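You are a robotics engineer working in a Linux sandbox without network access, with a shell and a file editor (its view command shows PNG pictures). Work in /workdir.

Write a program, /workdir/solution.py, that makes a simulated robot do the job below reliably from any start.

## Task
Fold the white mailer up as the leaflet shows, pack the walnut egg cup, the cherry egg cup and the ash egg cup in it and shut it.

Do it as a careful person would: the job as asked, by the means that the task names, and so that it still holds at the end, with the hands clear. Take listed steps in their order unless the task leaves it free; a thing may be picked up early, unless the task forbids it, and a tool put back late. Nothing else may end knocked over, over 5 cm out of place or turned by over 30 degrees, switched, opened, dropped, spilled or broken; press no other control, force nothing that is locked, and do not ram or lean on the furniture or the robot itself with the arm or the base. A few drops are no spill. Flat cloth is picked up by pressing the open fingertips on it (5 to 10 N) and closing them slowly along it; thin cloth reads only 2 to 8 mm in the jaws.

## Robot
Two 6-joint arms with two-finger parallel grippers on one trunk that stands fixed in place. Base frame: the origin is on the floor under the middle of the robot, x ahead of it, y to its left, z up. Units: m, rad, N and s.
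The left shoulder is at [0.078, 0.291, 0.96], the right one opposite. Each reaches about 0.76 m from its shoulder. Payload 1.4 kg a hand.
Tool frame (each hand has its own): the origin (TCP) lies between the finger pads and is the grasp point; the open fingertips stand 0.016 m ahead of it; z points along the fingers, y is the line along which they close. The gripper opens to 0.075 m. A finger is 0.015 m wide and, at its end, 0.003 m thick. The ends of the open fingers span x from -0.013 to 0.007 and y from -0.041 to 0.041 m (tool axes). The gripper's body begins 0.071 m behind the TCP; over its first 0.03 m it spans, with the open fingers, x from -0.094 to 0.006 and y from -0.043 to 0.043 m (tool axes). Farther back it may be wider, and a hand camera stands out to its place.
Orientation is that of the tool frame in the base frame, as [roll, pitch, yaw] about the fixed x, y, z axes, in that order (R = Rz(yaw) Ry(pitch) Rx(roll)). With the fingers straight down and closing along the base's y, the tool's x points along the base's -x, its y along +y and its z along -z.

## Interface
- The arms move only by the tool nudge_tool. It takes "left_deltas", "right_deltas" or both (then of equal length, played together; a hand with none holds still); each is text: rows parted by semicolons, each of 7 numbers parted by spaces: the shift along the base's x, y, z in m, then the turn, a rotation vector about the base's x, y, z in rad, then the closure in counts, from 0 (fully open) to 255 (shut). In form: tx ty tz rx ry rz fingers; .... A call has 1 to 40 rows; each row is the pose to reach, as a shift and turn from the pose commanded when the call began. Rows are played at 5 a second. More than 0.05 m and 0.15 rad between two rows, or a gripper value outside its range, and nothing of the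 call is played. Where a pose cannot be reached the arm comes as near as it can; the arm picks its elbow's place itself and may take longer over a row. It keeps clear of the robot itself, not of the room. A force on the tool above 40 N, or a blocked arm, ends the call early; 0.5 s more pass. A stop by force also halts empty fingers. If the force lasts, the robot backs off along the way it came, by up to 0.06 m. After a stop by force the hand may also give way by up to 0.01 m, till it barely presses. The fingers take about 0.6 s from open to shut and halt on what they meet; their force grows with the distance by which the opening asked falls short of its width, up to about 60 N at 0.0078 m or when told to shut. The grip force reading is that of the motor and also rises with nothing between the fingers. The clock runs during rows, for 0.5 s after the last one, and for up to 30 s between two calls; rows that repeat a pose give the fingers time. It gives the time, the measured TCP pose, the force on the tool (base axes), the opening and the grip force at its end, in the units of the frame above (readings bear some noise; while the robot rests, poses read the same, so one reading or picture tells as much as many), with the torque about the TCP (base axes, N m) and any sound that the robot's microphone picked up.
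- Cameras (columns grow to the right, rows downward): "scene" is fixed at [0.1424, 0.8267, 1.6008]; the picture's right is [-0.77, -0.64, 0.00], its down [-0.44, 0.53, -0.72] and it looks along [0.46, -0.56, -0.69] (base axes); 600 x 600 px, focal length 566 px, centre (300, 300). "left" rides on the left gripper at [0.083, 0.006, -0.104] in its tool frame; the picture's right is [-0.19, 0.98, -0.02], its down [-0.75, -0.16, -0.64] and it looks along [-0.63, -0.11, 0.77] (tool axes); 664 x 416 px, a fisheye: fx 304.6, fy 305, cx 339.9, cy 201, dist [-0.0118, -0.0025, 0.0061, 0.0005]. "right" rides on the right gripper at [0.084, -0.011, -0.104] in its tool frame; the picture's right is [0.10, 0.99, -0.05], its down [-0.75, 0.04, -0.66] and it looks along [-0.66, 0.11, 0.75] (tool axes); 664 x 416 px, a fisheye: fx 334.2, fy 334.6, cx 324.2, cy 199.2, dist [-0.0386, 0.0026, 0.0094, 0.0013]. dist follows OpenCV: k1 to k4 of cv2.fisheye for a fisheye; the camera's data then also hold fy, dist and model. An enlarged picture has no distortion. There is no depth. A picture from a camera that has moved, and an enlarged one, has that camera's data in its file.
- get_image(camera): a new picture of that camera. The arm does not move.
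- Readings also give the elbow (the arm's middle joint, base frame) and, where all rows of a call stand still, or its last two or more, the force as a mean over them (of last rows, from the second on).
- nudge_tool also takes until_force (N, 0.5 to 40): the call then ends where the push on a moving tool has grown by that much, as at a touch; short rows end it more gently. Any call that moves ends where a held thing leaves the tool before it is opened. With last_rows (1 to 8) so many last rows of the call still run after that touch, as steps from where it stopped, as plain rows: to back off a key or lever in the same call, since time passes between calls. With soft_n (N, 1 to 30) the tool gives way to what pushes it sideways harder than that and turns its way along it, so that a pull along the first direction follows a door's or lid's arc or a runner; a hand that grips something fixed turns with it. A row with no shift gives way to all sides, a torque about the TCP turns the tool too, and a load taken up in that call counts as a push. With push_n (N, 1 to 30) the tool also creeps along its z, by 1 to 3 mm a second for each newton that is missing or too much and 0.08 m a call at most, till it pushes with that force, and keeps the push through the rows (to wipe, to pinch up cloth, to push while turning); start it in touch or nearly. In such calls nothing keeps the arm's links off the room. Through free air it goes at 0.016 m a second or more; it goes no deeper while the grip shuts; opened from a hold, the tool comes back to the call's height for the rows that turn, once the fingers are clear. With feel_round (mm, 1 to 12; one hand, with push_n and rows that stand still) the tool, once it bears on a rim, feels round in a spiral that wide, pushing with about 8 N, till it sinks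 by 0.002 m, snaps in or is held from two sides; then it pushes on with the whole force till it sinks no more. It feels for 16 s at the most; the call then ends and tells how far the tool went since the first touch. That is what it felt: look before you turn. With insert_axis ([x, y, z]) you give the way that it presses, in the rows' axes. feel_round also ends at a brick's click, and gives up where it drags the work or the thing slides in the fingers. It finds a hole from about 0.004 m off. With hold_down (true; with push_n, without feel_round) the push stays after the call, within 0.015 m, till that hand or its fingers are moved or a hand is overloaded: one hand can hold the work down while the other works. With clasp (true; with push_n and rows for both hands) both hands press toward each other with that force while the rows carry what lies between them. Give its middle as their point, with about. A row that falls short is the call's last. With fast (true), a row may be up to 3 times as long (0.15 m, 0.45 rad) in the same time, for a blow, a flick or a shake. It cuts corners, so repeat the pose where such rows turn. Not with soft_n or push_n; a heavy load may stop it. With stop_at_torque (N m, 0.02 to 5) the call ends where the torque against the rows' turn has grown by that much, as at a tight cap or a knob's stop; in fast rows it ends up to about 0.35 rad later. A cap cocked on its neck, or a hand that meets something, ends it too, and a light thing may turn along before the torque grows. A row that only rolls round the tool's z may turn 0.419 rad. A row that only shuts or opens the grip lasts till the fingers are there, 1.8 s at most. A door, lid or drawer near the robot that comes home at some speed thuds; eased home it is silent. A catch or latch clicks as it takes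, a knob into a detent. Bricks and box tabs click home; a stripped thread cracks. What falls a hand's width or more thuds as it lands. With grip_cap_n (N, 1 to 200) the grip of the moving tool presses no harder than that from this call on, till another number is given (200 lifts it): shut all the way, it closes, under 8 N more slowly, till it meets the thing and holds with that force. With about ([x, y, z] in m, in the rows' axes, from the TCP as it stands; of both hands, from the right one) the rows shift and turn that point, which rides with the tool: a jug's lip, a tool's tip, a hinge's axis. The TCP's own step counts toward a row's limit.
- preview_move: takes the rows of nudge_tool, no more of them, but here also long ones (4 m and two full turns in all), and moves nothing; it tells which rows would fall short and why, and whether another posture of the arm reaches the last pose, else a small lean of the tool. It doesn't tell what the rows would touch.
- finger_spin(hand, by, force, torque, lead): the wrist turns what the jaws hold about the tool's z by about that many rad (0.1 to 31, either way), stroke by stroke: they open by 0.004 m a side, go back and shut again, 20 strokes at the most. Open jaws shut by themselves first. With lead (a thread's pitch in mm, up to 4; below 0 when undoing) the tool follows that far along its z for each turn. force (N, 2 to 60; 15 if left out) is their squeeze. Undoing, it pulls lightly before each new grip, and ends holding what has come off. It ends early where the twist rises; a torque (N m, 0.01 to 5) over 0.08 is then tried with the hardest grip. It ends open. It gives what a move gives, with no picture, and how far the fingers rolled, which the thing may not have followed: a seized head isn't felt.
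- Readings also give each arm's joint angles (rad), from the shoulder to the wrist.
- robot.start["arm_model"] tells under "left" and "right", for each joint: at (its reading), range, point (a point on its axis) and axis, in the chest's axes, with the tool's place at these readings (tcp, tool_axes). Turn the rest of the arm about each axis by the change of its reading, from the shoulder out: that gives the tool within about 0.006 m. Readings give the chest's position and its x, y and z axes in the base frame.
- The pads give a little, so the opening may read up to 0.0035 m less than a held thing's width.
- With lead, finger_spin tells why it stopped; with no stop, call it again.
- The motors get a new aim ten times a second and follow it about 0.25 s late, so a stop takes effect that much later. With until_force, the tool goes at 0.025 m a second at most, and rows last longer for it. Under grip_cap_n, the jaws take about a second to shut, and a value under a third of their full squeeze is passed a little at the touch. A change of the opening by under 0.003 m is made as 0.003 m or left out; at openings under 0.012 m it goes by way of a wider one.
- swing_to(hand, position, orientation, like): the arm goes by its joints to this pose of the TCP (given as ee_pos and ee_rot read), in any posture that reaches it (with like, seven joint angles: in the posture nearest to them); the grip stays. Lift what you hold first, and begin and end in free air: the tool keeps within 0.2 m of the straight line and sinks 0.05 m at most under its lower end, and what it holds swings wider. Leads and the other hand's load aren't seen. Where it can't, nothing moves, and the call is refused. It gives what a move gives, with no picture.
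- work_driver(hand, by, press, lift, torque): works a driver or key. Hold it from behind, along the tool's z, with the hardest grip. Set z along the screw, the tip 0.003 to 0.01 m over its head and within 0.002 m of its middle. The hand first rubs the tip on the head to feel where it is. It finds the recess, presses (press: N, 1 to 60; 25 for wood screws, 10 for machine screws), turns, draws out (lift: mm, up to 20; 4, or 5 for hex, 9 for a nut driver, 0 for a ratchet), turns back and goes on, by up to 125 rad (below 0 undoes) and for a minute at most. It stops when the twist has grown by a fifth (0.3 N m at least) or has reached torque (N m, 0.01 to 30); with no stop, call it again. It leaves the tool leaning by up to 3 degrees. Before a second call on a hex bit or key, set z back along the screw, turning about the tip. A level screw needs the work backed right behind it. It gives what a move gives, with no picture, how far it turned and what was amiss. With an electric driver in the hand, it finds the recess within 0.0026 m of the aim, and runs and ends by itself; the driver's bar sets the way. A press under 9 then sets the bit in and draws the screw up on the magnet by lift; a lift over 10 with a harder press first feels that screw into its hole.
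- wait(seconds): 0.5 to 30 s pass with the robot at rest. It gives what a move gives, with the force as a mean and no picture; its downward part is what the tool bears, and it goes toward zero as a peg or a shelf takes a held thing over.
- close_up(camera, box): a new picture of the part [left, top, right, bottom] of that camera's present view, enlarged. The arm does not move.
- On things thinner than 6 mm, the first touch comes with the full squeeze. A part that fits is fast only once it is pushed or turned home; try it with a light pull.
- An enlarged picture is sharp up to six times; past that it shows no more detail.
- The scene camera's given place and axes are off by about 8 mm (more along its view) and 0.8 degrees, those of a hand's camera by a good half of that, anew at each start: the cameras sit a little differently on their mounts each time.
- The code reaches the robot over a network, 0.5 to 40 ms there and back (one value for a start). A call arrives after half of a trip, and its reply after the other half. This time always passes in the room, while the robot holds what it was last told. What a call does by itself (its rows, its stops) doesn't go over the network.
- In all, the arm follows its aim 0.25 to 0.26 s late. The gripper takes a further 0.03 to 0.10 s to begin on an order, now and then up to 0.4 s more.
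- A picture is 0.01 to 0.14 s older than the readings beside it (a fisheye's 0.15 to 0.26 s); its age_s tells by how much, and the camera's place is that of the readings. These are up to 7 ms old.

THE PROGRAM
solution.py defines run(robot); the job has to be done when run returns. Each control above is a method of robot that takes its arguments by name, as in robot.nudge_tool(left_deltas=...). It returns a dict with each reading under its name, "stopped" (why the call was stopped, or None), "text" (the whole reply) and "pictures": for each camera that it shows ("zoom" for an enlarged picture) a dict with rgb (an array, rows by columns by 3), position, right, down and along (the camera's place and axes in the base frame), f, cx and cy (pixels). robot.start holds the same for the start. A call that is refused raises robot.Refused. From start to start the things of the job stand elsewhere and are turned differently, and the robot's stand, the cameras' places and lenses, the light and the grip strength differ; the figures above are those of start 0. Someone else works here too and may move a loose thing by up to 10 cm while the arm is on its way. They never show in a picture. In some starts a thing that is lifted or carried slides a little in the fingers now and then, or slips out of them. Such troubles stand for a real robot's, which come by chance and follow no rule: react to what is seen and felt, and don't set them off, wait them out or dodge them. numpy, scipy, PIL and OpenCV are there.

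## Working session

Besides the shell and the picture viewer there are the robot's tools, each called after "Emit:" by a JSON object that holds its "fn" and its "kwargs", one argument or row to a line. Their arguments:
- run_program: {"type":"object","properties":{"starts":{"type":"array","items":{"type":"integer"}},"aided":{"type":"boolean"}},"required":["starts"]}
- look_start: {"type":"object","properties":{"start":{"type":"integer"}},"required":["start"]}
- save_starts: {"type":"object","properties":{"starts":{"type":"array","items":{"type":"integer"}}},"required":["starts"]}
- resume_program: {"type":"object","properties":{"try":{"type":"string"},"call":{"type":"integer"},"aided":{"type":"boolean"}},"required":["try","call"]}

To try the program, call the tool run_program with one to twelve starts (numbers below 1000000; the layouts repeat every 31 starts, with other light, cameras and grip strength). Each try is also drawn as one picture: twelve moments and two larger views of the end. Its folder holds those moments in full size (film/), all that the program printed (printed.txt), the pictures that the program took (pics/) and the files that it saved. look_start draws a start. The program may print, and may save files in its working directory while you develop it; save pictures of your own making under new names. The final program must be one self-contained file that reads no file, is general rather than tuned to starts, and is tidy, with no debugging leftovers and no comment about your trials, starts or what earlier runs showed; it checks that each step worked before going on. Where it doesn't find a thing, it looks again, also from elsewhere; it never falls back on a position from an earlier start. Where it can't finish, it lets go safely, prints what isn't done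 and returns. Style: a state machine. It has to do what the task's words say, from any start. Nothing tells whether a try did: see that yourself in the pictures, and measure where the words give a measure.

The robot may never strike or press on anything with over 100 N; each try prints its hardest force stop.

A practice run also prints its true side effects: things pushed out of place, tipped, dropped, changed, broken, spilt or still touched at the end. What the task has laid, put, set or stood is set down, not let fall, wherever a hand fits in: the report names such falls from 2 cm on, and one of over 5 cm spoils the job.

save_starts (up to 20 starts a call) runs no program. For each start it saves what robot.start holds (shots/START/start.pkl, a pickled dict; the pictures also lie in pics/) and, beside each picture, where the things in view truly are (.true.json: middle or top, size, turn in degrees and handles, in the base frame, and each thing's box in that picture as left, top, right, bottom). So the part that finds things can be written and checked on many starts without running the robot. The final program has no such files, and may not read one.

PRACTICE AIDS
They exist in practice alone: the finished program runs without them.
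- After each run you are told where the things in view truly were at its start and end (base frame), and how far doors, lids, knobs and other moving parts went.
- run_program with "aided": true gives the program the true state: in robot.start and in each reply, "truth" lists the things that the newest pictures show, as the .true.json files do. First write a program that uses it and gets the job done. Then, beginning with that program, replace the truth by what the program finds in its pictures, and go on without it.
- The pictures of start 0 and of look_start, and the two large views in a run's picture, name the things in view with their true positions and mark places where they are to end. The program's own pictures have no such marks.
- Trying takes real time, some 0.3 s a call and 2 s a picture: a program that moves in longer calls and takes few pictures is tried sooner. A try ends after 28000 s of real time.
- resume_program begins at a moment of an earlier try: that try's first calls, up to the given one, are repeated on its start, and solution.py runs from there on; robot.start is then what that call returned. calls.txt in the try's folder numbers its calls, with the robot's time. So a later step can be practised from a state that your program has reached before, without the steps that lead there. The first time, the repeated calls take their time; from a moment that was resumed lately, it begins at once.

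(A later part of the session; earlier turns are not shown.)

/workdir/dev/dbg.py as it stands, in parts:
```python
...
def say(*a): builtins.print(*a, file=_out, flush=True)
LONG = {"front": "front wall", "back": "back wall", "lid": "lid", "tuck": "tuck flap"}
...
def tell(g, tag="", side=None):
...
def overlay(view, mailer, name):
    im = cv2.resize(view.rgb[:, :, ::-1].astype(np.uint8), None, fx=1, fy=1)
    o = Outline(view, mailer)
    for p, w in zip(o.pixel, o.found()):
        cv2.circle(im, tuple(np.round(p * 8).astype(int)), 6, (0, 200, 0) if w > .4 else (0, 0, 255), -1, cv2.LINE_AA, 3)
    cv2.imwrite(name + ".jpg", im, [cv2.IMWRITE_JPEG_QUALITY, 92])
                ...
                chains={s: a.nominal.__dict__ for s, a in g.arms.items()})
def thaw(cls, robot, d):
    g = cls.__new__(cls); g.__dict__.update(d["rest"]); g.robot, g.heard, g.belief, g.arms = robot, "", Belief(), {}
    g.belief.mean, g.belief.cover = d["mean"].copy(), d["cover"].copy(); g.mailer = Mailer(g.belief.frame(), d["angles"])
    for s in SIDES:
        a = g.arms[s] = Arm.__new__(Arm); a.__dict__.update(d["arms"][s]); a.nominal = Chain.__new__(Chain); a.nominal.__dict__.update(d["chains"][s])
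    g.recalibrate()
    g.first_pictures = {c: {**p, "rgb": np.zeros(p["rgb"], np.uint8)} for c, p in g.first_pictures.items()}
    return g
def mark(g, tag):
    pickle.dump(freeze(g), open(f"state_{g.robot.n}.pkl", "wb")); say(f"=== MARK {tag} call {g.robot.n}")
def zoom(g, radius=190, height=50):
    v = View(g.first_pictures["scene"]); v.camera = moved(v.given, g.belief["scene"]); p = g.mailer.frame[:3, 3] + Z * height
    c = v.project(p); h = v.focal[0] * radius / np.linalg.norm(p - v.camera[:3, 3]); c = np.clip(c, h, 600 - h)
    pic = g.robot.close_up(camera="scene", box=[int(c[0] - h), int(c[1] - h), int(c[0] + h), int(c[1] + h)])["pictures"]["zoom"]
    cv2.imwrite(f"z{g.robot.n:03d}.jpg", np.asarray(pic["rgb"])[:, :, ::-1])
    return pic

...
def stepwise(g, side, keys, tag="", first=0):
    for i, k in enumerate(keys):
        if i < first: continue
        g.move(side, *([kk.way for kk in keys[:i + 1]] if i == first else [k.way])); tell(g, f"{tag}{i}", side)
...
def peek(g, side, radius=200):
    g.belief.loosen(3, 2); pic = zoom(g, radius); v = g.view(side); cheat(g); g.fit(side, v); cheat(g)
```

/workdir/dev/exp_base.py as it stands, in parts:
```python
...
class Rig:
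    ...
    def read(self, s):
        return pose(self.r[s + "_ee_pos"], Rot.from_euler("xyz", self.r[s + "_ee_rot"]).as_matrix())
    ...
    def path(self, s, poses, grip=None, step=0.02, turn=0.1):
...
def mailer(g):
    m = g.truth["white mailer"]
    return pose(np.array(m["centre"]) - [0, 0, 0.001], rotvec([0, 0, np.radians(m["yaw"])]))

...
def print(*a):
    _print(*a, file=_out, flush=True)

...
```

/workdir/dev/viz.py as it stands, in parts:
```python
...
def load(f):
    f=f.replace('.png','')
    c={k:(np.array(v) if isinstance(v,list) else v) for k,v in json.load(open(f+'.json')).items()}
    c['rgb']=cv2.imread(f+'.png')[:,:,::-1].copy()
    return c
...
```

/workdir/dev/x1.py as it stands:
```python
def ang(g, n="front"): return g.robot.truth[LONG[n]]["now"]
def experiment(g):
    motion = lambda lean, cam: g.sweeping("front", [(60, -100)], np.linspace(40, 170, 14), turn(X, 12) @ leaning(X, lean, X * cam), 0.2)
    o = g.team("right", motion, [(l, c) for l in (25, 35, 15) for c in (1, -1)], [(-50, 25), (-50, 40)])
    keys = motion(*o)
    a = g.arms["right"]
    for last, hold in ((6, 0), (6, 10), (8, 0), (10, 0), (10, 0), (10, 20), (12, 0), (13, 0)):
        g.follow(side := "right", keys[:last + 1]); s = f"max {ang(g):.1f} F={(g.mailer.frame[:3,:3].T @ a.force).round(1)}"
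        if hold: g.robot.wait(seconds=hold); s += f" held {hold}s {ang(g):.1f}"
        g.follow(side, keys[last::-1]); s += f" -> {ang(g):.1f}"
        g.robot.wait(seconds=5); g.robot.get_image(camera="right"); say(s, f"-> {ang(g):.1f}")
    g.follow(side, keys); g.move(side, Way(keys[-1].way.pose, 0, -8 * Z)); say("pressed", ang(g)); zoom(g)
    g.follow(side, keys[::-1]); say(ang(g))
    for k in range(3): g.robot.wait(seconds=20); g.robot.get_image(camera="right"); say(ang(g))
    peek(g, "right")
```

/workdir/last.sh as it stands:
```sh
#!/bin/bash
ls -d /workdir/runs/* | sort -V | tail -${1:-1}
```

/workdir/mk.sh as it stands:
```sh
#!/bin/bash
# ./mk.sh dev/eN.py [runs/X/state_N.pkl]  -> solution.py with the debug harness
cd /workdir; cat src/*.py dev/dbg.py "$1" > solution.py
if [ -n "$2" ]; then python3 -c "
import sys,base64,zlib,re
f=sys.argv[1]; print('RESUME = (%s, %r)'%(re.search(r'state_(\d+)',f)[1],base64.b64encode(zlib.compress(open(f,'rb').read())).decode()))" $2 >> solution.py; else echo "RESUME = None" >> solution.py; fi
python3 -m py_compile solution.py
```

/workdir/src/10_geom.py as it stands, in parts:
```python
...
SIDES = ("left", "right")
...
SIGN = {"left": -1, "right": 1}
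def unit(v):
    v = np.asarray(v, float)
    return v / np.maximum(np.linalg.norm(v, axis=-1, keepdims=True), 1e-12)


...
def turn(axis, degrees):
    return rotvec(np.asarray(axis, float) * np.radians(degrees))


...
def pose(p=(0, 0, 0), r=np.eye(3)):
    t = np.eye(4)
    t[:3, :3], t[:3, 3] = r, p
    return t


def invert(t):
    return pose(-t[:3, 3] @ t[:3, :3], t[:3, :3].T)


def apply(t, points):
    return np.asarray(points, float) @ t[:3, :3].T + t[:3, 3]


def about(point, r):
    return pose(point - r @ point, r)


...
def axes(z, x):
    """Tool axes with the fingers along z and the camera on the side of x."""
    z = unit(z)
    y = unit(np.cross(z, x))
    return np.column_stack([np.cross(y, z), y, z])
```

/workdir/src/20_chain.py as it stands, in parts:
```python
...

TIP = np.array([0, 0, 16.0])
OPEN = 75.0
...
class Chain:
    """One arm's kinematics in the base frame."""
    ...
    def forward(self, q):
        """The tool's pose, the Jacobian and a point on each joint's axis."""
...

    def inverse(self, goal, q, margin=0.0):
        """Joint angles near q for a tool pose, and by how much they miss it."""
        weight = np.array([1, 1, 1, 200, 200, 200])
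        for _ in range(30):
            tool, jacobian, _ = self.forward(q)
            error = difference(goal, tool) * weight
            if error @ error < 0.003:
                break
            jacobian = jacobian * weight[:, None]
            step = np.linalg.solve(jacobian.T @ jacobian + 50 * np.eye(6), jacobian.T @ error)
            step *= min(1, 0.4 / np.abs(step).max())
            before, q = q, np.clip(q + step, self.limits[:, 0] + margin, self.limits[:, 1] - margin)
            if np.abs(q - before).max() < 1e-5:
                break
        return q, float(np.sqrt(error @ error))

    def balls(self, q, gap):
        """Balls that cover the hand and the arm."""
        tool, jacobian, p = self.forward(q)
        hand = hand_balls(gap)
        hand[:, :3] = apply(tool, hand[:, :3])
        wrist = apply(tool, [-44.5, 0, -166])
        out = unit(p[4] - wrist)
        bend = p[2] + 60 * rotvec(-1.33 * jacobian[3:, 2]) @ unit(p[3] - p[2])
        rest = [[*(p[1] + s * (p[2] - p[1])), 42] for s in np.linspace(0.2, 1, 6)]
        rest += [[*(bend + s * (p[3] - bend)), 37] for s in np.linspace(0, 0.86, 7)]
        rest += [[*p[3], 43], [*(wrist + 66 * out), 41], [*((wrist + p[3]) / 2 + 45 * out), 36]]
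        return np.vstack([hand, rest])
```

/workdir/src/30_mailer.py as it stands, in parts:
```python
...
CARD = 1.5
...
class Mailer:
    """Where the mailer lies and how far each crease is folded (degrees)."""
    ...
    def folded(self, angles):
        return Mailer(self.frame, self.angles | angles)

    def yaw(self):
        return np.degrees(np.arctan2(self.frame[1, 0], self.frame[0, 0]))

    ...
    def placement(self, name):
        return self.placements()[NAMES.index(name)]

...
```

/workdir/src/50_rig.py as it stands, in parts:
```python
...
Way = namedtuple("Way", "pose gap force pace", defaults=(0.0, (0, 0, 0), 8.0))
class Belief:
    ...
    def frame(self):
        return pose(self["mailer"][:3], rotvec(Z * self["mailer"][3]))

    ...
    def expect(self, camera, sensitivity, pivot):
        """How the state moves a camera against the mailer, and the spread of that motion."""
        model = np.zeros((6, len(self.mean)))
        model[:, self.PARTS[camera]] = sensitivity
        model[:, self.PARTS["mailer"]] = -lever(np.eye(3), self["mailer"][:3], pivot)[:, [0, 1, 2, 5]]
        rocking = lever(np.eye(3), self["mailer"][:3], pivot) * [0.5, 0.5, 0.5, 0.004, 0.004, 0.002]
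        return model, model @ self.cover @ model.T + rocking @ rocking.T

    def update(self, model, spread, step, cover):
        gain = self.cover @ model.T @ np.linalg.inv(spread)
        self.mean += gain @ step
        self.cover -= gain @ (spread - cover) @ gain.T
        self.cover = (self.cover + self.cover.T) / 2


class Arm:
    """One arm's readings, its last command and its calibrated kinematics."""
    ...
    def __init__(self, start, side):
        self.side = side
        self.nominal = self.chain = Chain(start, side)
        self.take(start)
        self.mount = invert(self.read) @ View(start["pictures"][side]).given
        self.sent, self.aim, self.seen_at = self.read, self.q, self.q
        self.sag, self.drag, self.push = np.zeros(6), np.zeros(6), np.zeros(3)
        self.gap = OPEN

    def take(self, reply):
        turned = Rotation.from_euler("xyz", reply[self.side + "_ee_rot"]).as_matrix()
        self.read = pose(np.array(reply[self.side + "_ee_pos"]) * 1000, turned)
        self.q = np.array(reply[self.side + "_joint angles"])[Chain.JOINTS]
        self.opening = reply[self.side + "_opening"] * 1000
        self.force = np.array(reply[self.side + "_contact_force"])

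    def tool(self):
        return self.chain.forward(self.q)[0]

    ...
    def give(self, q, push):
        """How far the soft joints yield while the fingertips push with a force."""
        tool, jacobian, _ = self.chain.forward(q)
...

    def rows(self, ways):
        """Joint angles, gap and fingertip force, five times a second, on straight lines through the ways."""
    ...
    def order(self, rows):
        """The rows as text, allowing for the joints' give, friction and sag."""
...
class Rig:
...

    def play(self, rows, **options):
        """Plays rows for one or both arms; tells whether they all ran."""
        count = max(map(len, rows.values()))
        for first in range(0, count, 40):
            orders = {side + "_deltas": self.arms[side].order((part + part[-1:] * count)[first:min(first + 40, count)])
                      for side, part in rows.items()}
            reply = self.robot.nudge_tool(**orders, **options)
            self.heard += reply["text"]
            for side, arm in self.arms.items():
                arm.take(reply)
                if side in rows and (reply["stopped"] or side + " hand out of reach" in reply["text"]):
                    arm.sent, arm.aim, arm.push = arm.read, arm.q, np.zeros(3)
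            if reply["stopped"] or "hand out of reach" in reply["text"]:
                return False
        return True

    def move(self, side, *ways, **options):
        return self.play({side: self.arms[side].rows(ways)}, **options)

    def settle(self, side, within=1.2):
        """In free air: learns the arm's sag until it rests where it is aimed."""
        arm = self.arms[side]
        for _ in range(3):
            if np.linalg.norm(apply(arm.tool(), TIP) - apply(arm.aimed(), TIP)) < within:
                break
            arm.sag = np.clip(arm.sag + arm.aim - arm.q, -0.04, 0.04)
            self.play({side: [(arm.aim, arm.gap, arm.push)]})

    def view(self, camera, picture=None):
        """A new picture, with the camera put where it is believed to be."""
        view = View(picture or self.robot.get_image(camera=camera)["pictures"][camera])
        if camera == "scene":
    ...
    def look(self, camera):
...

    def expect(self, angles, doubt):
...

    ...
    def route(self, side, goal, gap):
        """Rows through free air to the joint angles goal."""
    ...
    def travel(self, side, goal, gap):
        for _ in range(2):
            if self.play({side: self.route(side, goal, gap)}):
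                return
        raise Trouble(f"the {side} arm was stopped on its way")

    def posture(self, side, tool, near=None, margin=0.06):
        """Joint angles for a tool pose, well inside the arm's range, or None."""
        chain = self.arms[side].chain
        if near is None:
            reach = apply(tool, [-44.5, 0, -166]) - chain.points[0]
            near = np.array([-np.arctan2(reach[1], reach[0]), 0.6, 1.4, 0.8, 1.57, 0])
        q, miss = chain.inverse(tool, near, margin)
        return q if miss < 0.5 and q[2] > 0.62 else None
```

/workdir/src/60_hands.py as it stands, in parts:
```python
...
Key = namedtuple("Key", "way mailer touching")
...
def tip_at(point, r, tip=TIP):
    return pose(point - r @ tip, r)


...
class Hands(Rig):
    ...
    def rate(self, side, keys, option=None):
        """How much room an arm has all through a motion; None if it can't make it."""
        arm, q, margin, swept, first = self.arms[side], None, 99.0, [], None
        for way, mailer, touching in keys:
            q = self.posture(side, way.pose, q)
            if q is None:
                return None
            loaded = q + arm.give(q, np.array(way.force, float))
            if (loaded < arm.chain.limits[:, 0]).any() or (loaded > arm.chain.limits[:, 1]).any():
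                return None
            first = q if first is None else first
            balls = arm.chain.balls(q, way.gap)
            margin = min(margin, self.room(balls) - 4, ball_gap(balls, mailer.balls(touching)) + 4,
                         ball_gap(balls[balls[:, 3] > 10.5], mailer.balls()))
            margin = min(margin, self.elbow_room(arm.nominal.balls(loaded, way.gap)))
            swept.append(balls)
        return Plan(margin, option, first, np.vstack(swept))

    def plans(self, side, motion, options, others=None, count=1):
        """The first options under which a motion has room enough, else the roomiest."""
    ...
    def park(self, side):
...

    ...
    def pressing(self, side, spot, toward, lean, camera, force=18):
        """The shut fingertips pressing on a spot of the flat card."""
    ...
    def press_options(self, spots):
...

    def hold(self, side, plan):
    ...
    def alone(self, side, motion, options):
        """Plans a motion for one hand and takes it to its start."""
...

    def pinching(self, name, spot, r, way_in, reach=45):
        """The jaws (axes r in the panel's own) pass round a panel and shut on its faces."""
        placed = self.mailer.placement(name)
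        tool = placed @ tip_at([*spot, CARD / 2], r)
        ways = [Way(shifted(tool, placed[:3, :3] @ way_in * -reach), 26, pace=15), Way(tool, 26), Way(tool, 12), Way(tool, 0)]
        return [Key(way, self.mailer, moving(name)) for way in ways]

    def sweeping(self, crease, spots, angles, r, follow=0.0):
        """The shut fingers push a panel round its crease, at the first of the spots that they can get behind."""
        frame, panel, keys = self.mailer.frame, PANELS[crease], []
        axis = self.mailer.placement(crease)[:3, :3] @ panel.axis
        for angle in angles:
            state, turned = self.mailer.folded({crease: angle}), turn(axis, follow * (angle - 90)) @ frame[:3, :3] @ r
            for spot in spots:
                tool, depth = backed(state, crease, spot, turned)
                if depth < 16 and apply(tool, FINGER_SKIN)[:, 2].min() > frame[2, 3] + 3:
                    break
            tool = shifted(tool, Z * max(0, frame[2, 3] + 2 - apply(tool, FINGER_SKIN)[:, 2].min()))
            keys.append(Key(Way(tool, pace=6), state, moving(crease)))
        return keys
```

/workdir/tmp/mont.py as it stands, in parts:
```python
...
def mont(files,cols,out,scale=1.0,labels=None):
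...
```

Emit:
{"fn": "resume_program", "kwargs": {
  "try": "023_start13",
  "call": 49,
  "aided": true
}}

```text
start 13: the program ran to its end; ended at 382 s after 57 calls; force stops 1, the hardest at 42 N; side effects: order box is still touched; picture: runs/024_start13/film.png
truly, at the start (base frame, m): white mailer middle [0.41, 0.018, 0.746], turned -72.0 degrees; walnut egg cup middle [0.436, -0.306, 0.768], turned -77.0 degrees; white mailer inside top [0.414, 0.019, 0.747], turned -72.0 degrees; cherry egg cup middle [0.31, -0.228, 0.768], turned -109.0 degrees; ash egg cup middle [0.39, -0.217, 0.768], turned -77.0 degrees; white mailer front wall middle [0.329, -0.008, 0.746], turned to 0.0 degrees (shut 90.0, open 0.0); white mailer left front ear middle [0.295, 0.101, 0.746], turned to -0.0 degrees (shut 90.0, open 0.0); white mailer left outer wall middle [0.374, 0.13, 0.746], turned to 0.0 degrees (shut 90.0, open 0.0); white mailer left wall top middle [0.365, 0.158, 0.746], turned to 0.0 degrees (shut 90.0, open 0.0); white mailer right front ear middle [0.365, -0.116, 0.746], turned to -0.0 degrees (shut 90.0, open 0.0); white mailer left inner wall middle [0.356, 0.186, 0.746], turned to 0.0 degrees (shut 90.0, open 0.0); white mailer right inner wall middle [0.464, -0.15, 0.746], turned to 0.0 degrees (shut 90.0, open 0.0); white mailer right wall top middle [0.455, -0.122, 0.746], turned to 0.0 degrees (shut 90.0, open 0.0); white mailer right outer wall middle [0.446, -0.094, 0.746], turned to 0.0 degrees (shut 90.0, open 0.0); white mailer back wall middle [0.491, 0.044, 0.746], turned to -0.0 degrees (shut 90.0, open 0.0); white mailer left back ear middle [0.455, 0.152, 0.746], turned to 0.0 degrees (shut 90.0, open 0.0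)
truly, at the end (base frame, m): white mailer middle [0.375, 0.022, 0.746], turned -55.0 degrees; walnut egg cup middle [0.436, -0.306, 0.768], turned -77.0 degrees; white mailer inside top [0.378, 0.024, 0.747], turned -55.0 degrees; cherry egg cup middle [0.31, -0.228, 0.768], turned -109.0 degrees; ash egg cup middle [0.39, -0.217, 0.768], turned -77.0 degrees; white mailer left outer wall middle [0.308, 0.119, 0.747], turned to 0.5 degrees (shut 90.0, open 0.0); white mailer left wall top middle [0.291, 0.143, 0.747], turned to -0.0 degrees (shut 90.0, open 0.0); white mailer front wall middle [0.307, -0.025, 0.758], turned to 24.8 degrees (shut 90.0, open 0.0); white mailer left back ear middle [0.379, 0.164, 0.747], turned to 0.8 degrees (shut 90.0, open 0.0); white mailer left inner wall middle [0.275, 0.167, 0.747], turned to -0.0 degrees (shut 90.0, open 0.0); white mailer left front ear middle [0.243, 0.07, 0.757], turned to -0.0 degrees (shut 90.0, open 0.0); white mailer right front ear middle [0.373, -0.118, 0.758], turned to 1.2 degrees (shut 90.0, open 0.0); white mailer back wall middle [0.445, 0.071, 0.746], turned to -0.0 degrees (shut 90.0, open 0.0); white mailer left lid wing middle [0.458, 0.204, 0.747], turned to 0.7 degrees (shut 90.0, open 0.0); white mailer right outer wall middle [0.442, -0.075, 0.746], turned to -0.0 degrees (shut 90.0, open 0.0); white mailer lid middle [0.515, 0.119, 0.746], turned to 0.0 degrees (shut 90.0, open 0.0)
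truly, parts that move: white mailer front wall turns from 90 (shut) to 0 (open) degrees: 0 at the start, 0 to 92.8 on the way, 24.8 at the end; white mailer left front ear turns from 90 (shut) to 0 (open) degrees: -0 at the start, -0 to -0 on the way, -0 at the end; white mailer left outer wall turns from 90 (shut) to 0 (open) degrees: 0 at the start, 0 to 0.7 on the way, 0.5 at the end; white mailer left wall top turns from 90 (shut) to 0 (open) degrees: 0 at the start, 0 to 0 on the way, -0 at the end; white mailer right front ear turns from 90 (shut) to 0 (open) degrees: -0 at the start, -0 to 2.5 on the way, 1.2 at the end; white mailer left inner wall turns from 90 (shut) to 0 (open) degrees: 0 at the start, 0 to 0 on the way, -0 at the end; white mailer right inner wall turns from 90 (shut) to 0 (open) degrees: 0 at the start, 0 to 0 on the way, -0 at the end; white mailer right wall top turns from 90 (shut) to 0 (open) degrees: 0 at the start, 0 to 0 on the way, 0 at the end
```

```bash
cd /workdir && cat $(./last.sh)/out.txt
```

```text
     plan r [(12, (25, -1)), (6, (35, -1))] 0.1s
     plan l [(14, ((-50, 25), 30, 25, 90))] 0.0s
   !! 56 stopped in row 4 (left hand): the force on the tool passed its limit at 42 N (the readings are from after the stop); the commanded pose is now the measured one
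max 62.5 F=[ 0.3 -2.2  0.8] -> 45.3 -> 45.3
max 47.7 F=[-0.3 -2.3 -0.3] held 10s 47.7 -> 45.3 -> 45.3
max 39.2 F=[ 1.5 -2.6  2.6] -> 39.1 -> 39.1
max 39.1 F=[-0.3 -2.1  0.5] -> 39.1 -> 39.1
max 39.1 F=[-0.2 -0.3  1.1] -> 39.1 -> 39.1
max 39.1 F=[ 0.1 -0.6 -0.1] held 20s 39.1 -> 39.1 -> 39.1
max 39.1 F=[ 0.1 -1.6  0.9] -> 39.1 -> 39.1
max 38.9 F=[-0.3 -1.3  0. ] -> 38.9 -> 38.9
pressed 8.1
24.8
24.8
24.8
24.8
[106] look r FAILED 0.2s box=[375  22 746],-55,0 est=[338.9   5.8 740.5],-71.1  front=25/25
=== MARK end call 106
```

```bash
cd /workdir && python3 - <<'EOF'
s=open('/workdir/src/50_rig.py').read()
a=s.index("    def play(self"); b=s.index("    def move(self")
s=s[:a]+'''    def play(self, rows, **options):
        """Plays rows for one or both arms; tells whether they all ran."""
        count = max(map(len, rows.values()))
        for first in range(0, count, 40):
            orders = {side + "_deltas": self.arms[side].order((part + part[-1:] * count)[first:min(first + 40, count)])
                      for side, part in rows.items()}
            reply = self.note(self.robot.nudge_tool(**orders, **options))
            for side in rows:
                if reply["stopped"] or side + " hand out of reach" in reply["text"]:
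                    self.arms[side].lose_track(pushing=not reply["stopped"])
            if reply["stopped"] or "hand out of reach" in reply["text"]:
                return False
        return True

    def note(self, reply):
        self.heard += reply["text"]
        for arm in self.arms.values():
            arm.take(reply)
        return reply

    def regain_track(self, side):
        """In free air: commands an absolute pose, so that the arm's command is known again."""
        arm = self.arms[side]
        try:
            self.note(self.robot.swing_to(hand=side, position=list(arm.sent[:3, 3] / 1000), like=arm.joints,
                                          orientation=list(Rotation.from_matrix(arm.sent[:3, :3]).as_euler("xyz"))))
            arm.lost = False
        except self.robot.Refused:
            pass

'''+s[b:]
s=s.replace('''        self.gap = OPEN

    def take(''','''        self.gap, self.lost = OPEN, False

    def take(''')
s=s.replace('''        self.q = np.array(reply[self.side + "_joint angles"])[Chain.JOINTS]
''','''        self.joints = list(reply[self.side + "_joint angles"])
        self.q = np.array(self.joints)[Chain.JOINTS]
''')
s=s.replace('''    def tool(self):''','''    def lose_track(self, pushing):
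        """A call was cut short: the command is guessed from where the arm stands."""
        self.aim, self.push, self.lost = self.q, self.push * pushing, True
        self.sent = self.nominal.forward(self.q + self.give(self.q, self.push))[0]

    def tool(self):''')
s=s.replace('''        for _ in range(2):
            if self.play({side: self.route(side, goal, gap)}):
                return
''','''        for _ in range(2):
            if self.play({side: self.route(side, goal, gap)}):
                if self.arms[side].lost:
                    self.regain_track(side)
                return
''')
open('/workdir/src/50_rig.py','w').write(s)
s=open('/workdir/dev/dbg.py').read()
s=s.replace('a.__dict__.update(d["arms"][s]);','a.lost = False; a.__dict__.update(d["arms"][s]);')
open('/workdir/dev/dbg.py','w').write(s)
s=open('/workdir/dev/x1.py').read()
s=s.replace("def experiment(g):\n","def experiment(g):\n    l = g.arms['left']; l.push = -17 * Z; l.lose_track(True)\n")
open('/workdir/dev/x1.py','w').write(s)
EOF
./mk.sh dev/x1.py runs/023_start13/state_49.pkl
```

```text
(no output)
```

Emit:
{"fn": "resume_program", "kwargs": {
  "try": "023_start13",
  "call": 49,
  "aided": true
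}}

```text
start 13: the program ran to its end; ended at 380 s after 52 calls; force stops 0; side effects: order box is still touched; picture: runs/025_start13/film.png
truly, at the start (base frame, m): white mailer middle [0.41, 0.018, 0.746], turned -72.0 degrees; walnut egg cup middle [0.436, -0.306, 0.768], turned -77.0 degrees; white mailer inside top [0.414, 0.019, 0.747], turned -72.0 degrees; cherry egg cup middle [0.31, -0.228, 0.768], turned -109.0 degrees; ash egg cup middle [0.39, -0.217, 0.768], turned -77.0 degrees; white mailer front wall middle [0.329, -0.008, 0.746], turned to 0.0 degrees (shut 90.0, open 0.0); white mailer left front ear middle [0.295, 0.101, 0.746], turned to -0.0 degrees (shut 90.0, open 0.0); white mailer left outer wall middle [0.374, 0.13, 0.746], turned to 0.0 degrees (shut 90.0, open 0.0); white mailer left wall top middle [0.365, 0.158, 0.746], turned to 0.0 degrees (shut 90.0, open 0.0); white mailer right front ear middle [0.365, -0.116, 0.746], turned to -0.0 degrees (shut 90.0, open 0.0); white mailer left inner wall middle [0.356, 0.186, 0.746], turned to 0.0 degrees (shut 90.0, open 0.0); white mailer right inner wall middle [0.464, -0.15, 0.746], turned to 0.0 degrees (shut 90.0, open 0.0); white mailer right wall top middle [0.455, -0.122, 0.746], turned to 0.0 degrees (shut 90.0, open 0.0); white mailer right outer wall middle [0.446, -0.094, 0.746], turned to 0.0 degrees (shut 90.0, open 0.0); white mailer back wall middle [0.491, 0.044, 0.746], turned to -0.0 degrees (shut 90.0, open 0.0); white mailer left back ear middle [0.455, 0.152, 0.746], turned to 0.0 degrees (shut 90.0, open 0.0)
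truly, at the end (base frame, m): white mailer middle [0.346, 0.006, 0.746], turned -71.0 degrees; walnut egg cup middle [0.436, -0.306, 0.768], turned -77.0 degrees; white mailer inside top [0.349, 0.007, 0.747], turned -71.0 degrees; cherry egg cup middle [0.31, -0.228, 0.768], turned -109.0 degrees; ash egg cup middle [0.39, -0.217, 0.768], turned -77.0 degrees; white mailer right front ear middle [0.322, -0.122, 0.772], turned to -6.1 degrees (shut 90.0, open 0.0); white mailer left outer wall middle [0.308, 0.118, 0.746], turned to 0.1 degrees (shut 90.0, open 0.0); white mailer back wall middle [0.427, 0.033, 0.746], turned to 0.0 degrees (shut 90.0, open 0.0); white mailer front wall middle [0.289, -0.013, 0.773], turned to 87.0 degrees (shut 90.0, open 0.0); white mailer left back ear middle [0.389, 0.141, 0.747], turned to 0.4 degrees (shut 90.0, open 0.0); white mailer left wall top middle [0.299, 0.146, 0.746], turned to -0.0 degrees (shut 90.0, open 0.0); white mailer left front ear middle [0.248, 0.093, 0.772], turned to -10.8 degrees (shut 90.0, open 0.0); white mailer right outer wall middle [0.383, -0.106, 0.746], turned to -0.0 degrees (shut 90.0, open 0.0); white mailer left inner wall middle [0.29, 0.173, 0.747], turned to -0.0 degrees (shut 90.0, open 0.0); white mailer right wall top middle [0.392, -0.133, 0.746], turned to 1.3 degrees (shut 90.0, open 0.0); white mailer lid middle [0.507, 0.06, 0.746], turned to -0.0 degrees (shut 90.0, open 0.0)
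truly, parts that move: white mailer front wall turns from 90 (shut) to 0 (open) degrees: 0 at the start, 0 to 149.2 on the way, 87 at the end; white mailer left front ear turns from 90 (shut) to 0 (open) degrees: -0 at the start, -26.7 to -0 on the way, -10.8 at the end; white mailer left outer wall turns from 90 (shut) to 0 (open) degrees: 0 at the start, 0 to 0.4 on the way, 0.1 at the end; white mailer left wall top turns from 90 (shut) to 0 (open) degrees: 0 at the start, 0 to 0 on the way, -0 at the end; white mailer right front ear turns from 90 (shut) to 0 (open) degrees: -0 at the start, -21.3 to 8.6 on the way, -6.1 at the end; white mailer left inner wall turns from 90 (shut) to 0 (open) degrees: 0 at the start, 0 to 0 on the way, -0 at the end; white mailer right inner wall turns from 90 (shut) to 0 (open) degrees: 0 at the start, 0 to 0 on the way, -0 at the end; white mailer right wall top turns from 90 (shut) to 0 (open) degrees: 0 at the start, 0 to 1.5 on the way, 1.3 at the end
```

```bash
cd /workdir && cat $(./last.sh)/out.txt
```

```text
     plan r [(12, (25, -1)), (6, (35, -1))] 0.1s
     plan l [(14, ((-50, 25), 30, 25, 90))] 0.0s
max 91.2 F=[-0.4 -2.4  0.3] -> 47.4 -> 47.4
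max 92.2 F=[-0.3 -2.   0.1] held 10s 92.2 -> 53.0 -> 53.0
max 104.9 F=[ 0.9 -4.   1.2] -> 56.5 -> 56.5
max 115.4 F=[ 1.6 -5.   5.3] -> 62.0 -> 62.0
max 130.5 F=[-0.5 -4.   0.7] -> 68.4 -> 68.4
max 132.2 F=[ 0.3 -2.2  1.7] held 20s 132.2 -> 78.5 -> 78.5
max 141.3 F=[ 1.8 -4.3  4.7] -> 81.3 -> 81.3
max 145.1 F=[ 1.2 -5.2  6.9] -> 83.7 -> 83.7
pressed 149.2
87.1
87.1
87.0
87.0
[101] look r 0.76x351 0.3s box=[346   6 746],-71,0 est=[340.3   6.  740.9],-70.6  front=87/87 lfe=-11/-11 rfe=-6/-6
=== MARK end call 101
```

```bash
cd /workdir
python3 - <<'EOF'
s=open('/workdir/src/60_hands.py').read()
a=s.index("    def pinching("); b=s.index("    def sweeping(")
s=s[:a]+'''    def pinching(self, name, states, spot, heading, flip, reach=45):
        """The jaws pass round a panel (fingers along heading in its plane), shut, and lead it through the states."""
        along = turn(Z, heading) @ X
        grip = tip_at([*spot, CARD / 2], axes(along, flip * np.cross(Z, along)))
        tool = states[0].placement(name) @ grip
        ways = [Way(tool @ pose(-reach * Z), 30, pace=15), Way(tool, 30), Way(tool, 14)]
        return [Key(way, states[0], [name]) for way in ways] + \\
            [Key(Way(state.placement(name) @ grip), state, [name]) for state in states]

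    def unpinch(self, side, reach=45):
        tool = self.arms[side].tool()
        self.move(side, Way(tool), Way(tool, 14), Way(tool, 30), Way(tool @ pose(-reach * Z), 30))

'''+s[b:]
open('/workdir/src/60_hands.py','w').write(s)
s=open('/workdir/src/30_mailer.py').read()
s=s.replace('''    def yaw(self):''','''    def rolled(self, side, degrees):
        """The mailer with one side lifted off the table."""
        return Mailer(self.frame @ about(-100.0 * SIGN[side] * X, turn(Y, -SIGN[side] * degrees)), self.angles)

    def yaw(self):''')
open('/workdir/src/30_mailer.py','w').write(s)
EOF
cat >> dev/lib.py <<'EOF'
def load_state(f):
    src = open('/workdir/dev/dbg.py').read(); ns = globals()
    exec(src[src.index('def thaw('):src.index('def mark(')], ns)
    d = pickle.load(open(f, 'rb'))
    return ns['thaw'](Job, None, d.get('state', d))
EOF
cat > tmp/a.py <<'EOF'
import sys; sys.path.insert(0,'dev')
from lib import *
g=load_state('runs/025_start13/state_101.pkl'); g.things=np.zeros((0,4)); z=g.mailer.frame[2,3]
Hands.ENOUGH=12
for x in (310,380,450):
  for y in (0,100,200,300):
    s=f"{x} {y}: "
    for yaw in (-95,-75,-55):
        m=g.mailer=Mailer(pose([x,y,z],turn(Z,yaw)),{'front':80})
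        def mo(v,h,w0,w1,w2): return g.pinching("left wing",[m.rolled("left",12).folded({'left wing':w0})]+[m.folded({"back":a,"left wing":np.interp(a,[20,80,140],[12+w0,w1,w2])}) for a in (20,50,80,110,140)],(-95,v),h,-1)
        p=g.plans("left",mo,[(v,h,w0,w1,w2) for w0 in (0,15) for h in (0,15,-15,30) for v in (195,) for w1 in (0,20) for w2 in (-15,0)])
        def mo2(u,h,f): return g.pinching("front",[m,m.rolled("left",12)],(u,-80),h,f)
        p2=g.plans("right",mo2,[(u,h,f) for u in (45,) for h in (110,125,140,90) for f in (1,-1)])
        s+=f" | {yaw}: "+(f"{p[0].margin:.0f} {p[0].option[1:]}" if p else "-")+" R "+(f"{p2[0].margin:.0f} {p2[0].option[1:]}" if p2 else "-")
    print(s)
EOF
python3 tmp/a.py
```

```text
310 0:  | -95: - R 5 (90, -1) | -75: - R 16 (110, -1) | -55: - R 29 (110, -1)
310 100:  | -95: - R 5 (90, -1) | -75: - R 16 (110, -1) | -55: - R 29 (110, -1)
310 200:  | -95: - R 2 (110, -1) | -75: - R 16 (110, -1) | -55: - R 18 (125, -1)
310 300:  | -95: - R 1 (125, -1) | -75: - R 16 (110, -1) | -55: - R 29 (110, -1)
380 0:  | -95: - R 29 (110, -1) | -75: - R 29 (110, -1) | -55: - R 29 (110, -1)
380 100:  | -95: - R 29 (110, -1) | -75: - R 29 (110, -1) | -55: - R 29 (110, -1)
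380 200:  | -95: - R 29 (110, -1) | -75: - R 29 (110, -1) | -55: - R 29 (110, -1)
380 300:  | -95: - R 18 (125, -1) | -75: - R 18 (125, -1) | -55: - R 4 (110, 1)
450 0:  | -95: - R 29 (110, -1) | -75: 13 (0, 0, 0, -15) R 29 (110, -1) | -55: 7 (-15, 0, 20, -15) R 29 (110, -1)
450 100:  | -95: - R 29 (110, -1) | -75: - R 29 (110, -1) | -55: - R 29 (110, -1)
450 200:  | -95: - R 29 (110, -1) | -75: - R 29 (110, -1) | -55: - R 29 (110, -1)
450 300:  | -95: - R -3 (140, -1) | -75: - R -3 (140, -1) | -55: - R -
```

```bash
cd /workdir && python3 - <<'EOF'
s=open('/workdir/src/20_chain.py').read()
s=s.replace('''    def inverse(self, goal, q, margin=0.0):''','''    def guess(self, goal):
        """Rough joint angles for a tool pose, in closed form."""
        wrist, fingers = apply(goal, WRIST) - self.points[0], goal[:3, 2]
        radial = unit(wrist * [1, 1, 0])
        across = np.cross(Z, radial)
        link = unit(fingers - (fingers @ across) * across)
        shoulder = self.points[1] - self.points[0]
        reach = wrist - 74 * link - np.hypot(*shoulder[:2]) * radial - shoulder[2] * Z
        upper, lower, far = *np.linalg.norm(np.diff(self.points[1:4], axis=0), axis=1), np.linalg.norm(reach)
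        lift = np.arctan2(reach @ radial, reach[2]) - np.arccos(min((upper ** 2 + far ** 2 - lower ** 2) / (2 * upper * far), 1))
        elbow = 0.24 + np.arccos(np.clip((far ** 2 - upper ** 2 - lower ** 2) / (2 * upper * lower), -1, 1))
        pitch = np.arctan2(link @ radial, link[2]) % (2 * np.pi) - lift - elbow
        under = np.cross(across, link)
        return np.array([-np.arctan2(radial[1], radial[0]), lift, elbow, pitch, np.arccos(SWAY * fingers @ across),
                         ROLL * np.arctan2(goal[:3, 1] @ under, goal[:3, 0] @ under)])

    def inverse(self, goal, q, margin=0.0):''')
s=s.replace("TIP = np.array([0, 0, 16.0])","TIP, WRIST = np.array([0, 0, 16.0]), np.array([-44.5, 0, -166])").replace("apply(tool, [-44.5, 0, -166])","apply(tool, WRIST)")
open('/workdir/src/20_chain.py','w').write(s)
EOF
cat > tmp/b.py <<'EOF'
import sys; sys.path.insert(0,'dev')
import lib
from lib import *
lib.SWAY=lib.ROLL=1
st=pickle.load(open('shots/0/start.pkl','rb'))
for s in SIDES:
    c=Chain(st,s)
    for q in ([.3,.9,1.7,-.4,.6,1.0],[-.5,1.4,1.0,.7,2.4,-.7]):
        print(q, c.guess(c.forward(np.array(q))[0]))
EOF
python3 tmp/b.py
```

```text
[0.3, 0.9, 1.7, -0.4, 0.6, 1.0] [ 0.3   0.9   1.7  -0.4   2.54  1.  ]
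[-0.5, 1.4, 1.0, 0.7, 2.4, -0.7] [-0.5   1.4   0.99  0.7   0.74 -0.7 ]
[0.3, 0.9, 1.7, -0.4, 0.6, 1.0] [-0.3  0.9  1.7 -0.4  0.6 -1. ]
[-0.5, 1.4, 1.0, 0.7, 2.4, -0.7] [0.5  1.4  0.99 0.7  2.4  0.7 ]
```

```bash
cd /workdir && python3 - <<'EOF'
s=open('/workdir/src/20_chain.py').read()
s=s.replace('''        return np.array([-np.arctan2(radial[1], radial[0]), lift, elbow, pitch, np.arccos(SWAY * fingers @ across),
                         ROLL * np.arctan2(goal[:3, 1] @ under, goal[:3, 0] @ under)])''','''        return np.array([sign * np.arctan2(radial[1], radial[0]), lift, elbow, pitch, np.arccos(sign * fingers @ across),
                         -sign * np.arctan2(goal[:3, 1] @ under, goal[:3, 0] @ under)])''')
s=s.replace("        under = np.cross(across, link)\n","        under, sign = np.cross(across, link), np.sign(self.axes[0, 2])\n")
open('/workdir/src/20_chain.py','w').write(s)
s=open('/workdir/src/50_rig.py').read()
a=s.index("    def posture(")
s=s[:a]+'''    def posture(self, side, tool, margin=0.06):
        """Joint angles for a tool pose, well inside the arm's range, or None."""
        arm = self.arms[side]
        near = arm.nominal.guess(tool)
        if np.abs(near - np.clip(near, *arm.chain.limits.T)).max() > 0.2:
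            return None
        q, miss = arm.chain.inverse(tool, near, margin)
        return q if miss < 0.5 and q[2] > 0.62 else None


'''
open('/workdir/src/50_rig.py','w').write(s)
s=open('/workdir/src/60_hands.py').read()
s=s.replace("self.posture(side, way.pose, q)","self.posture(side, way.pose)").replace("arm, q, margin, swept, first = self.arms[side], None, 99.0, [], None","arm, margin, swept, first = self.arms[side], 99.0, [], None")
open('/workdir/src/60_hands.py','w').write(s)
EOF
cat > tmp/b.py <<'EOF'
import sys; sys.path.insert(0,'dev')
from lib import *
g=load_state('runs/025_start13/state_101.pkl'); g.things=np.zeros((0,4)); z=g.mailer.frame[2,3]
for x,y,yaw in ((380,0,-75),(380,200,-55),(450,200,-90)):
    m=g.mailer=Mailer(pose([x,y,z],turn(Z,yaw)),{'front':80})
    for w in (0,30):
      print(x,y,yaw,w)
      for k in g.pinching("left wing",[m.folded({"back":a,"left wing":w}) for a in (20,60,100,140)],(-95,195),0,-1)[3:]:
        print(g.arms['left'].nominal.guess(k.way.pose), k.way.pose[:3,0])
EOF
python3 tmp/b.py
```

```text
380 0 -75 0
[-0.06  1.32  1.56 -1.32  0.21  1.22] [-0.91 -0.24 -0.34]
[-0.02  0.87  2.12 -1.42  0.25  0.52] [-0.48 -0.13 -0.87]
[ 0.09  0.65  2.65 -1.72  0.35 -0.17] [ 0.17  0.04 -0.98]
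[ 0.3   1.22  2.86 -2.51  0.56 -0.87] [ 0.74  0.2  -0.64]
380 0 -75 30
[ 0.02  0.86  1.75 -0.18  0.67  0.43] [-0.91 -0.24 -0.34]
[ 0.13  0.46  2.46 -1.02  0.88  0.25] [-0.48 -0.13 -0.87]
[ 0.38  0.87  2.89 -2.28  1.16 -0.11] [ 0.17  0.04 -0.98]
[ 0.68  1.76  2.52 -3.11  1.32 -0.69] [ 0.74  0.2  -0.64]
380 200 -55 0
[-0.64  1.76  0.5   2.46  0.03 -1.92] [-0.77 -0.54 -0.34]
[-0.64  1.09  1.53  2.09  0.03 -2.62] [-0.41 -0.29 -0.87]
[-0.66  0.77  2.19  1.75  0.05  2.97] [ 0.14  0.1  -0.98]
[-0.7   0.98  2.56  1.17  0.09  2.27] [ 0.63  0.44 -0.64]
380 200 -55 30
[-0.57  0.76  1.89  0.08  0.54  0.07] [-0.77 -0.54 -0.34]
[-0.56  0.31  2.65 -0.91  0.57  0.05] [-0.41 -0.29 -0.87]
[-0.5   1.3   3.07 -2.95  0.63 -0.03] [ 0.14  0.1  -0.98]
[-0.38 -4.15  2.49  2.58  0.69 -0.28] [ 0.63  0.44 -0.64]
450 200 -90 0
[-0.28  1.79  0.24  2.68  0.28 -1.92] [-0.94 -0.   -0.34]
[-0.32  1.67  0.24  2.8   0.32 -2.62] [-0.5  -0.   -0.87]
[-0.4   1.48  0.58  2.65  0.4   2.97] [ 0.17  0.   -0.98]
[-0.52  1.22  1.46  2.03  0.52  2.27] [ 0.77  0.   -0.64]
450 200 -90 30
[-0.25  1.56  0.24  1.45  0.49 -0.52] [-0.94 -0.   -0.34]
[-0.32  0.87  1.44  0.33  0.29 -0.58] [-0.5  -0.   -0.87]
[-0.44  1.04  2.11 -2.42  0.12  0.68] [ 0.17  0.   -0.98]
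[-0.55  1.55  1.69  2.62  0.44  1.24] [ 0.77  0.   -0.64]
```

```bash
cd /workdir && cat > tmp/a.py <<'EOF'
import sys; sys.path.insert(0,'dev')
from lib import *
g=load_state('runs/025_start13/state_101.pkl'); g.things=np.zeros((0,4)); z=g.mailer.frame[2,3]
Hands.ENOUGH=10
for x in (310,380,450):
  for y in (0,100,200,300):
    s=f"{x} {y}: "
    for yaw in (-95,-75,-55):
        m=g.mailer=Mailer(pose([x,y,z],turn(Z,yaw)),{'front':80})
        def mo(v,h,w0,w1,w2): return g.pinching("left wing",[m.rolled("left",12).folded({'left wing':w0})]+[m.folded({"back":a,"left wing":np.interp(a,[20,80,140],[max(12,w0),w1,w2])}) for a in (20,50,80,110,140)],(-95,v),h,-1)
        p=g.plans("left",mo,[(v,h,w0,w1,w2) for w0 in (0,15,30,45) for w1 in (0,20,35) for h in (-30,-15,-45,0) for v in (190,) for w2 in (0,-15)])
        s+=f" | {yaw}: "+(f"{p[0].margin:.0f} {p[0].option[1:]}" if p else "-")
    print(s)
EOF
time python3 tmp/a.py
```

```text
310 0:  | -95: - | -75: - | -55: -25 (-30, 0, 0, -15)
310 100:  | -95: - | -75: - | -55: -
310 200:  | -95: - | -75: - | -55: -
310 300:  | -95: - | -75: - | -55: -
380 0:  | -95: - | -75: - | -55: -10 (-30, 15, 0, -15)
380 100:  | -95: - | -75: - | -55: -
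380 200:  | -95: - | -75: - | -55: -
380 300:  | -95: - | -75: - | -55: -
450 0:  | -95: - | -75: 13 (0, 0, 0, -15) | -55: 5 (-15, 0, 0, -15)
450 100:  | -95: - | -75: - | -55: -
450 200:  | -95: - | -75: - | -55: -
450 300:  | -95: - | -75: - | -55: -
real	0m12.130s
user	0m11.915s
sys	0m0.420s
```

```bash
cd /workdir && cat > tmp/a.py <<'EOF'
import sys; sys.path.insert(0,'dev')
from lib import *
g=load_state('runs/025_start13/state_101.pkl'); g.things=np.zeros((0,4)); z=g.mailer.frame[2,3]
Hands.ENOUGH=10
for x in (340,400,460):
  for y in (-60,20,100,200,300):
    s=f"{x} {y}: "
    for yaw in (-95,-75,-55):
        m=g.mailer=Mailer(pose([x,y,z],turn(Z,yaw)),{'front':80})
        def mo(v,h,w0,w1,w2): return g.pinching("left wing",[m.rolled("left",12).folded({'left wing':w0})]+[m.folded({"back":a,"lid":min(0,105-a),"left wing":np.interp(a,[20,60,105],[max(12,w0),w1,w2])}) for a in (20,50,80,105,140)],(-95,v),h,-1)
        p=g.plans("left",mo,[(v,h,w0,w1,w2) for w0 in (0,15,30,45) for w1 in (0,20,35) for h in (-30,-15,-45,0) for v in (190,) for w2 in (0,15,-15)])
        s+=f" | {yaw}: "+(f"{p[0].margin:.0f} {p[0].option[1:]}" if p else "-")
    print(s)
EOF
time python3 tmp/a.py
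```

```text
340 -60:  | -95: - | -75: 16 (-15, 15, 0, 0) | -55: 15 (-30, 15, 0, -15)
340 20:  | -95: - | -75: 16 (-15, 15, 0, 0) | -55: 15 (-30, 15, 0, -15)
340 100:  | -95: - | -75: - | -55: -
340 200:  | -95: - | -75: - | -55: -
340 300:  | -95: - | -75: - | -55: -
400 -60:  | -95: - | -75: - | -55: 15 (-30, 15, 0, 0)
400 20:  | -95: - | -75: - | -55: 15 (-30, 15, 0, 0)
400 100:  | -95: - | -75: - | -55: 16 (-15, 15, 0, -15)
400 200:  | -95: - | -75: - | -55: -
400 300:  | -95: - | -75: - | -55: -
460 -60:  | -95: - | -75: 13 (0, 0, 0, -15) | -55: 16 (-15, 15, 0, 0)
460 20:  | -95: - | -75: - | -55: 16 (-15, 15, 0, 0)
460 100:  | -95: - | -75: - | -55: 16 (-15, 15, 0, 0)
460 200:  | -95: - | -75: - | -55: -
460 300:  | -95: - | -75: - | -55: -
real	0m15.982s
user	0m15.691s
sys	0m0.475s
```

```bash
cd /workdir && cat > dev/x1.py <<'EOF'
def ang(g, n="front"): return g.robot.truth[LONG[n]]["now"]
def experiment(g):
    g.park("left"); g.look("right")
    def mo2(u,h,f): return g.pinching("front",[g.mailer, g.mailer.rolled("left",12)],(u,-80),h,f)
    o2 = g.alone("right", mo2, [(u,h,f) for u in (45,) for h in (110,125,140,90) for f in (1,-1)])
    g.look("right"); k2 = mo2(*o2)
    stepwise(g, "right", k2, "pinch", 1); zoom(g, 230)
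    say({n: (np.array(t["centre"]) * 1000 - 746)[2].round() for n, t in g.robot.truth.items() if g.robot.age[n] == g.robot.n})
    m = g.mailer
    def mo(v,h,w0,w1,w2): return g.pinching("left wing",[m.rolled("left",12).folded({'left wing':w0})]+[m.folded({"back":a,"lid":min(0,105-a),"left wing":np.interp(a,[20,60,105],[max(12,w0),w1,w2])}) for a in (20,50,80,105,125,145)],(-95,v),h,-1)
    p = g.plans("left", mo, [(v,h,w0,w1,w2) for w0 in (0,15,30) for w1 in (0,20) for h in (-30,-15,-45,0) for v in (190,) for w2 in (0,15,-15)])[0]
    g.travel("left", p.q, 30); g.settle("left"); k = mo(*p.option)
    v = g.view("left"); overlay(v, m.rolled("left", 12), "y1")
    mark(g, "rolled")
    stepwise(g, "left", k[:4], "wing", 1)
    v = g.view("left"); overlay(v, m.rolled("left", 12), "y2")
    g.play({"right": g.arms["right"].rows([k2[3].way]), "left": g.arms["left"].rows([k[4].way])}); tell(g, "unrolled", "left")
    g.unpinch("right"); tell(g, "free", "left")
    g.expect({"back": 20}, 5)
    held = g.plans("right", lambda *o: [Key(w, s.mailer, ()) for w in g.pressing("right", *o)[::3] for s in k[4::2]], g.press_options([(50, -20), (70, -20), (130, -20)]), p.swept)[0]
    g.hold("right", held)
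    for kk in k[5:]:
        g.move("left", kk.way); g.robot.get_image(camera="left"); tell(g, "arc", "left")
    zoom(g); g.robot.wait(seconds=15); tell(g, "held", "left")
    g.move("left", Way(m.folded({"back": 80, "lid": -10}).placement("left wing") @ invert(k[-1].mailer.placement("left wing")) @ k[-1].way.pose)); tell(g, "back", "left")
    g.unpinch("left", 60); peek(g, "left")
EOF
./mk.sh dev/x1.py runs/025_start13/state_101.pkl
cat > res.sh <<'EOF'
#!/bin/bash
cd /workdir; d=$(./last.sh); cat $d/out.txt; python3 tmp/mont.py tmp/m.png ${2:-3} ${3:-0.7} $(ls $d/${1:-[yz]}*.jpg)
EOF
chmod +x res.sh
```

```text
(no output)
```

Emit:
{"fn": "resume_program", "kwargs": {
  "try": "025_start13",
  "call": 101,
  "aided": true
}}

```text
start 13: the program ran to its end; ended at 407 s after 12 calls; force stops 0; side effects: order box front is still touched; picture: runs/026_start13/film.png
truly, at the start (base frame, m): white mailer middle [0.41, 0.018, 0.746], turned -72.0 degrees; walnut egg cup middle [0.436, -0.306, 0.768], turned -77.0 degrees; white mailer inside top [0.414, 0.019, 0.747], turned -72.0 degrees; cherry egg cup middle [0.31, -0.228, 0.768], turned -109.0 degrees; ash egg cup middle [0.39, -0.217, 0.768], turned -77.0 degrees; white mailer front wall middle [0.329, -0.008, 0.746], turned to 0.0 degrees (shut 90.0, open 0.0); white mailer left front ear middle [0.295, 0.101, 0.746], turned to -0.0 degrees (shut 90.0, open 0.0); white mailer left outer wall middle [0.374, 0.13, 0.746], turned to 0.0 degrees (shut 90.0, open 0.0); white mailer left wall top middle [0.365, 0.158, 0.746], turned to 0.0 degrees (shut 90.0, open 0.0); white mailer right front ear middle [0.365, -0.116, 0.746], turned to -0.0 degrees (shut 90.0, open 0.0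); white mailer left inner wall middle [0.356, 0.186, 0.746], turned to 0.0 degrees (shut 90.0, open 0.0); white mailer right inner wall middle [0.464, -0.15, 0.746], turned to 0.0 degrees (shut 90.0, open 0.0); white mailer right wall top middle [0.455, -0.122, 0.746], turned to 0.0 degrees (shut 90.0, open 0.0); white mailer right outer wall middle [0.446, -0.094, 0.746], turned to 0.0 degrees (shut 90.0, open 0.0); white mailer back wall middle [0.491, 0.044, 0.746], turned to -0.0 degrees (shut 90.0, open 0.0); white mailer left back ear middle [0.455, 0.152, 0.746], turned to 0.0 degrees (shut 90.0, open 0.0)
truly, at the end (base frame, m): white mailer middle [0.345, 0.003, 0.77], turned -71.0 degrees; walnut egg cup middle [0.436, -0.306, 0.768], turned -77.0 degrees; white mailer inside top [0.349, 0.004, 0.771], turned -71.0 degrees; cherry egg cup middle [0.31, -0.228, 0.768], turned -109.0 degrees; ash egg cup middle [0.39, -0.217, 0.768], turned -77.0 degrees; white mailer front wall middle [0.29, -0.021, 0.796], turned to 87.4 degrees (shut 90.0, open 0.0); white mailer right front ear middle [0.322, -0.127, 0.773], turned to -7.7 degrees (shut 90.0, open 0.0); white mailer right outer wall middle [0.382, -0.107, 0.75], turned to 5.6 degrees (shut 90.0, open 0.0); white mailer right wall top middle [0.391, -0.134, 0.747], turned to 2.6 degrees (shut 90.0, open 0.0); white mailer right inner wall middle [0.401, -0.162, 0.747], turned to 2.3 degrees (shut 90.0, open 0.0); white mailer back wall middle [0.426, 0.031, 0.77], turned to -0.0 degrees (shut 90.0, open 0.0); white mailer right back ear middle [0.46, -0.076, 0.75], turned to 4.1 degrees (shut 90.0, open 0.0); white mailer left front ear middle [0.249, 0.084, 0.816], turned to -10.8 degrees (shut 90.0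, open 0.0); white mailer left outer wall middle [0.308, 0.113, 0.793], turned to 0.1 degrees (shut 90.0, open 0.0); white mailer left wall top middle [0.298, 0.14, 0.798], turned to -0.0 degrees (shut 90.0, open 0.0); white mailer left back ear middle [0.388, 0.136, 0.792], turned to 0.4 degrees (shut 90.0, open 0.0)
truly, parts that move: white mailer front wall turns from 90 (shut) to 0 (open) degrees: 0 at the start, 0 to 149.2 on the way, 87.4 at the end; white mailer left front ear turns from 90 (shut) to 0 (open) degrees: -0 at the start, -26.7 to -0 on the way, -10.8 at the end; white mailer left outer wall turns from 90 (shut) to 0 (open) degrees: 0 at the start, 0 to 0.4 on the way, 0.1 at the end; white mailer left wall top turns from 90 (shut) to 0 (open) degrees: 0 at the start, 0 to 0 on the way, -0 at the end; white mailer right front ear turns from 90 (shut) to 0 (open) degrees: -0 at the start, -21.3 to 8.6 on the way, -7.7 at the end; white mailer left inner wall turns from 90 (shut) to 0 (open) degrees: 0 at the start, 0 to 0 on the way, -0 at the end; white mailer right inner wall turns from 90 (shut) to 0 (open) degrees: 0 at the start, 0 to 2.3 on the way, 2.3 at the end; white mailer right wall top turns from 90 (shut) to 0 (open) degrees: 0 at the start, 0 to 2.6 on the way, 2.6 at the end
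```

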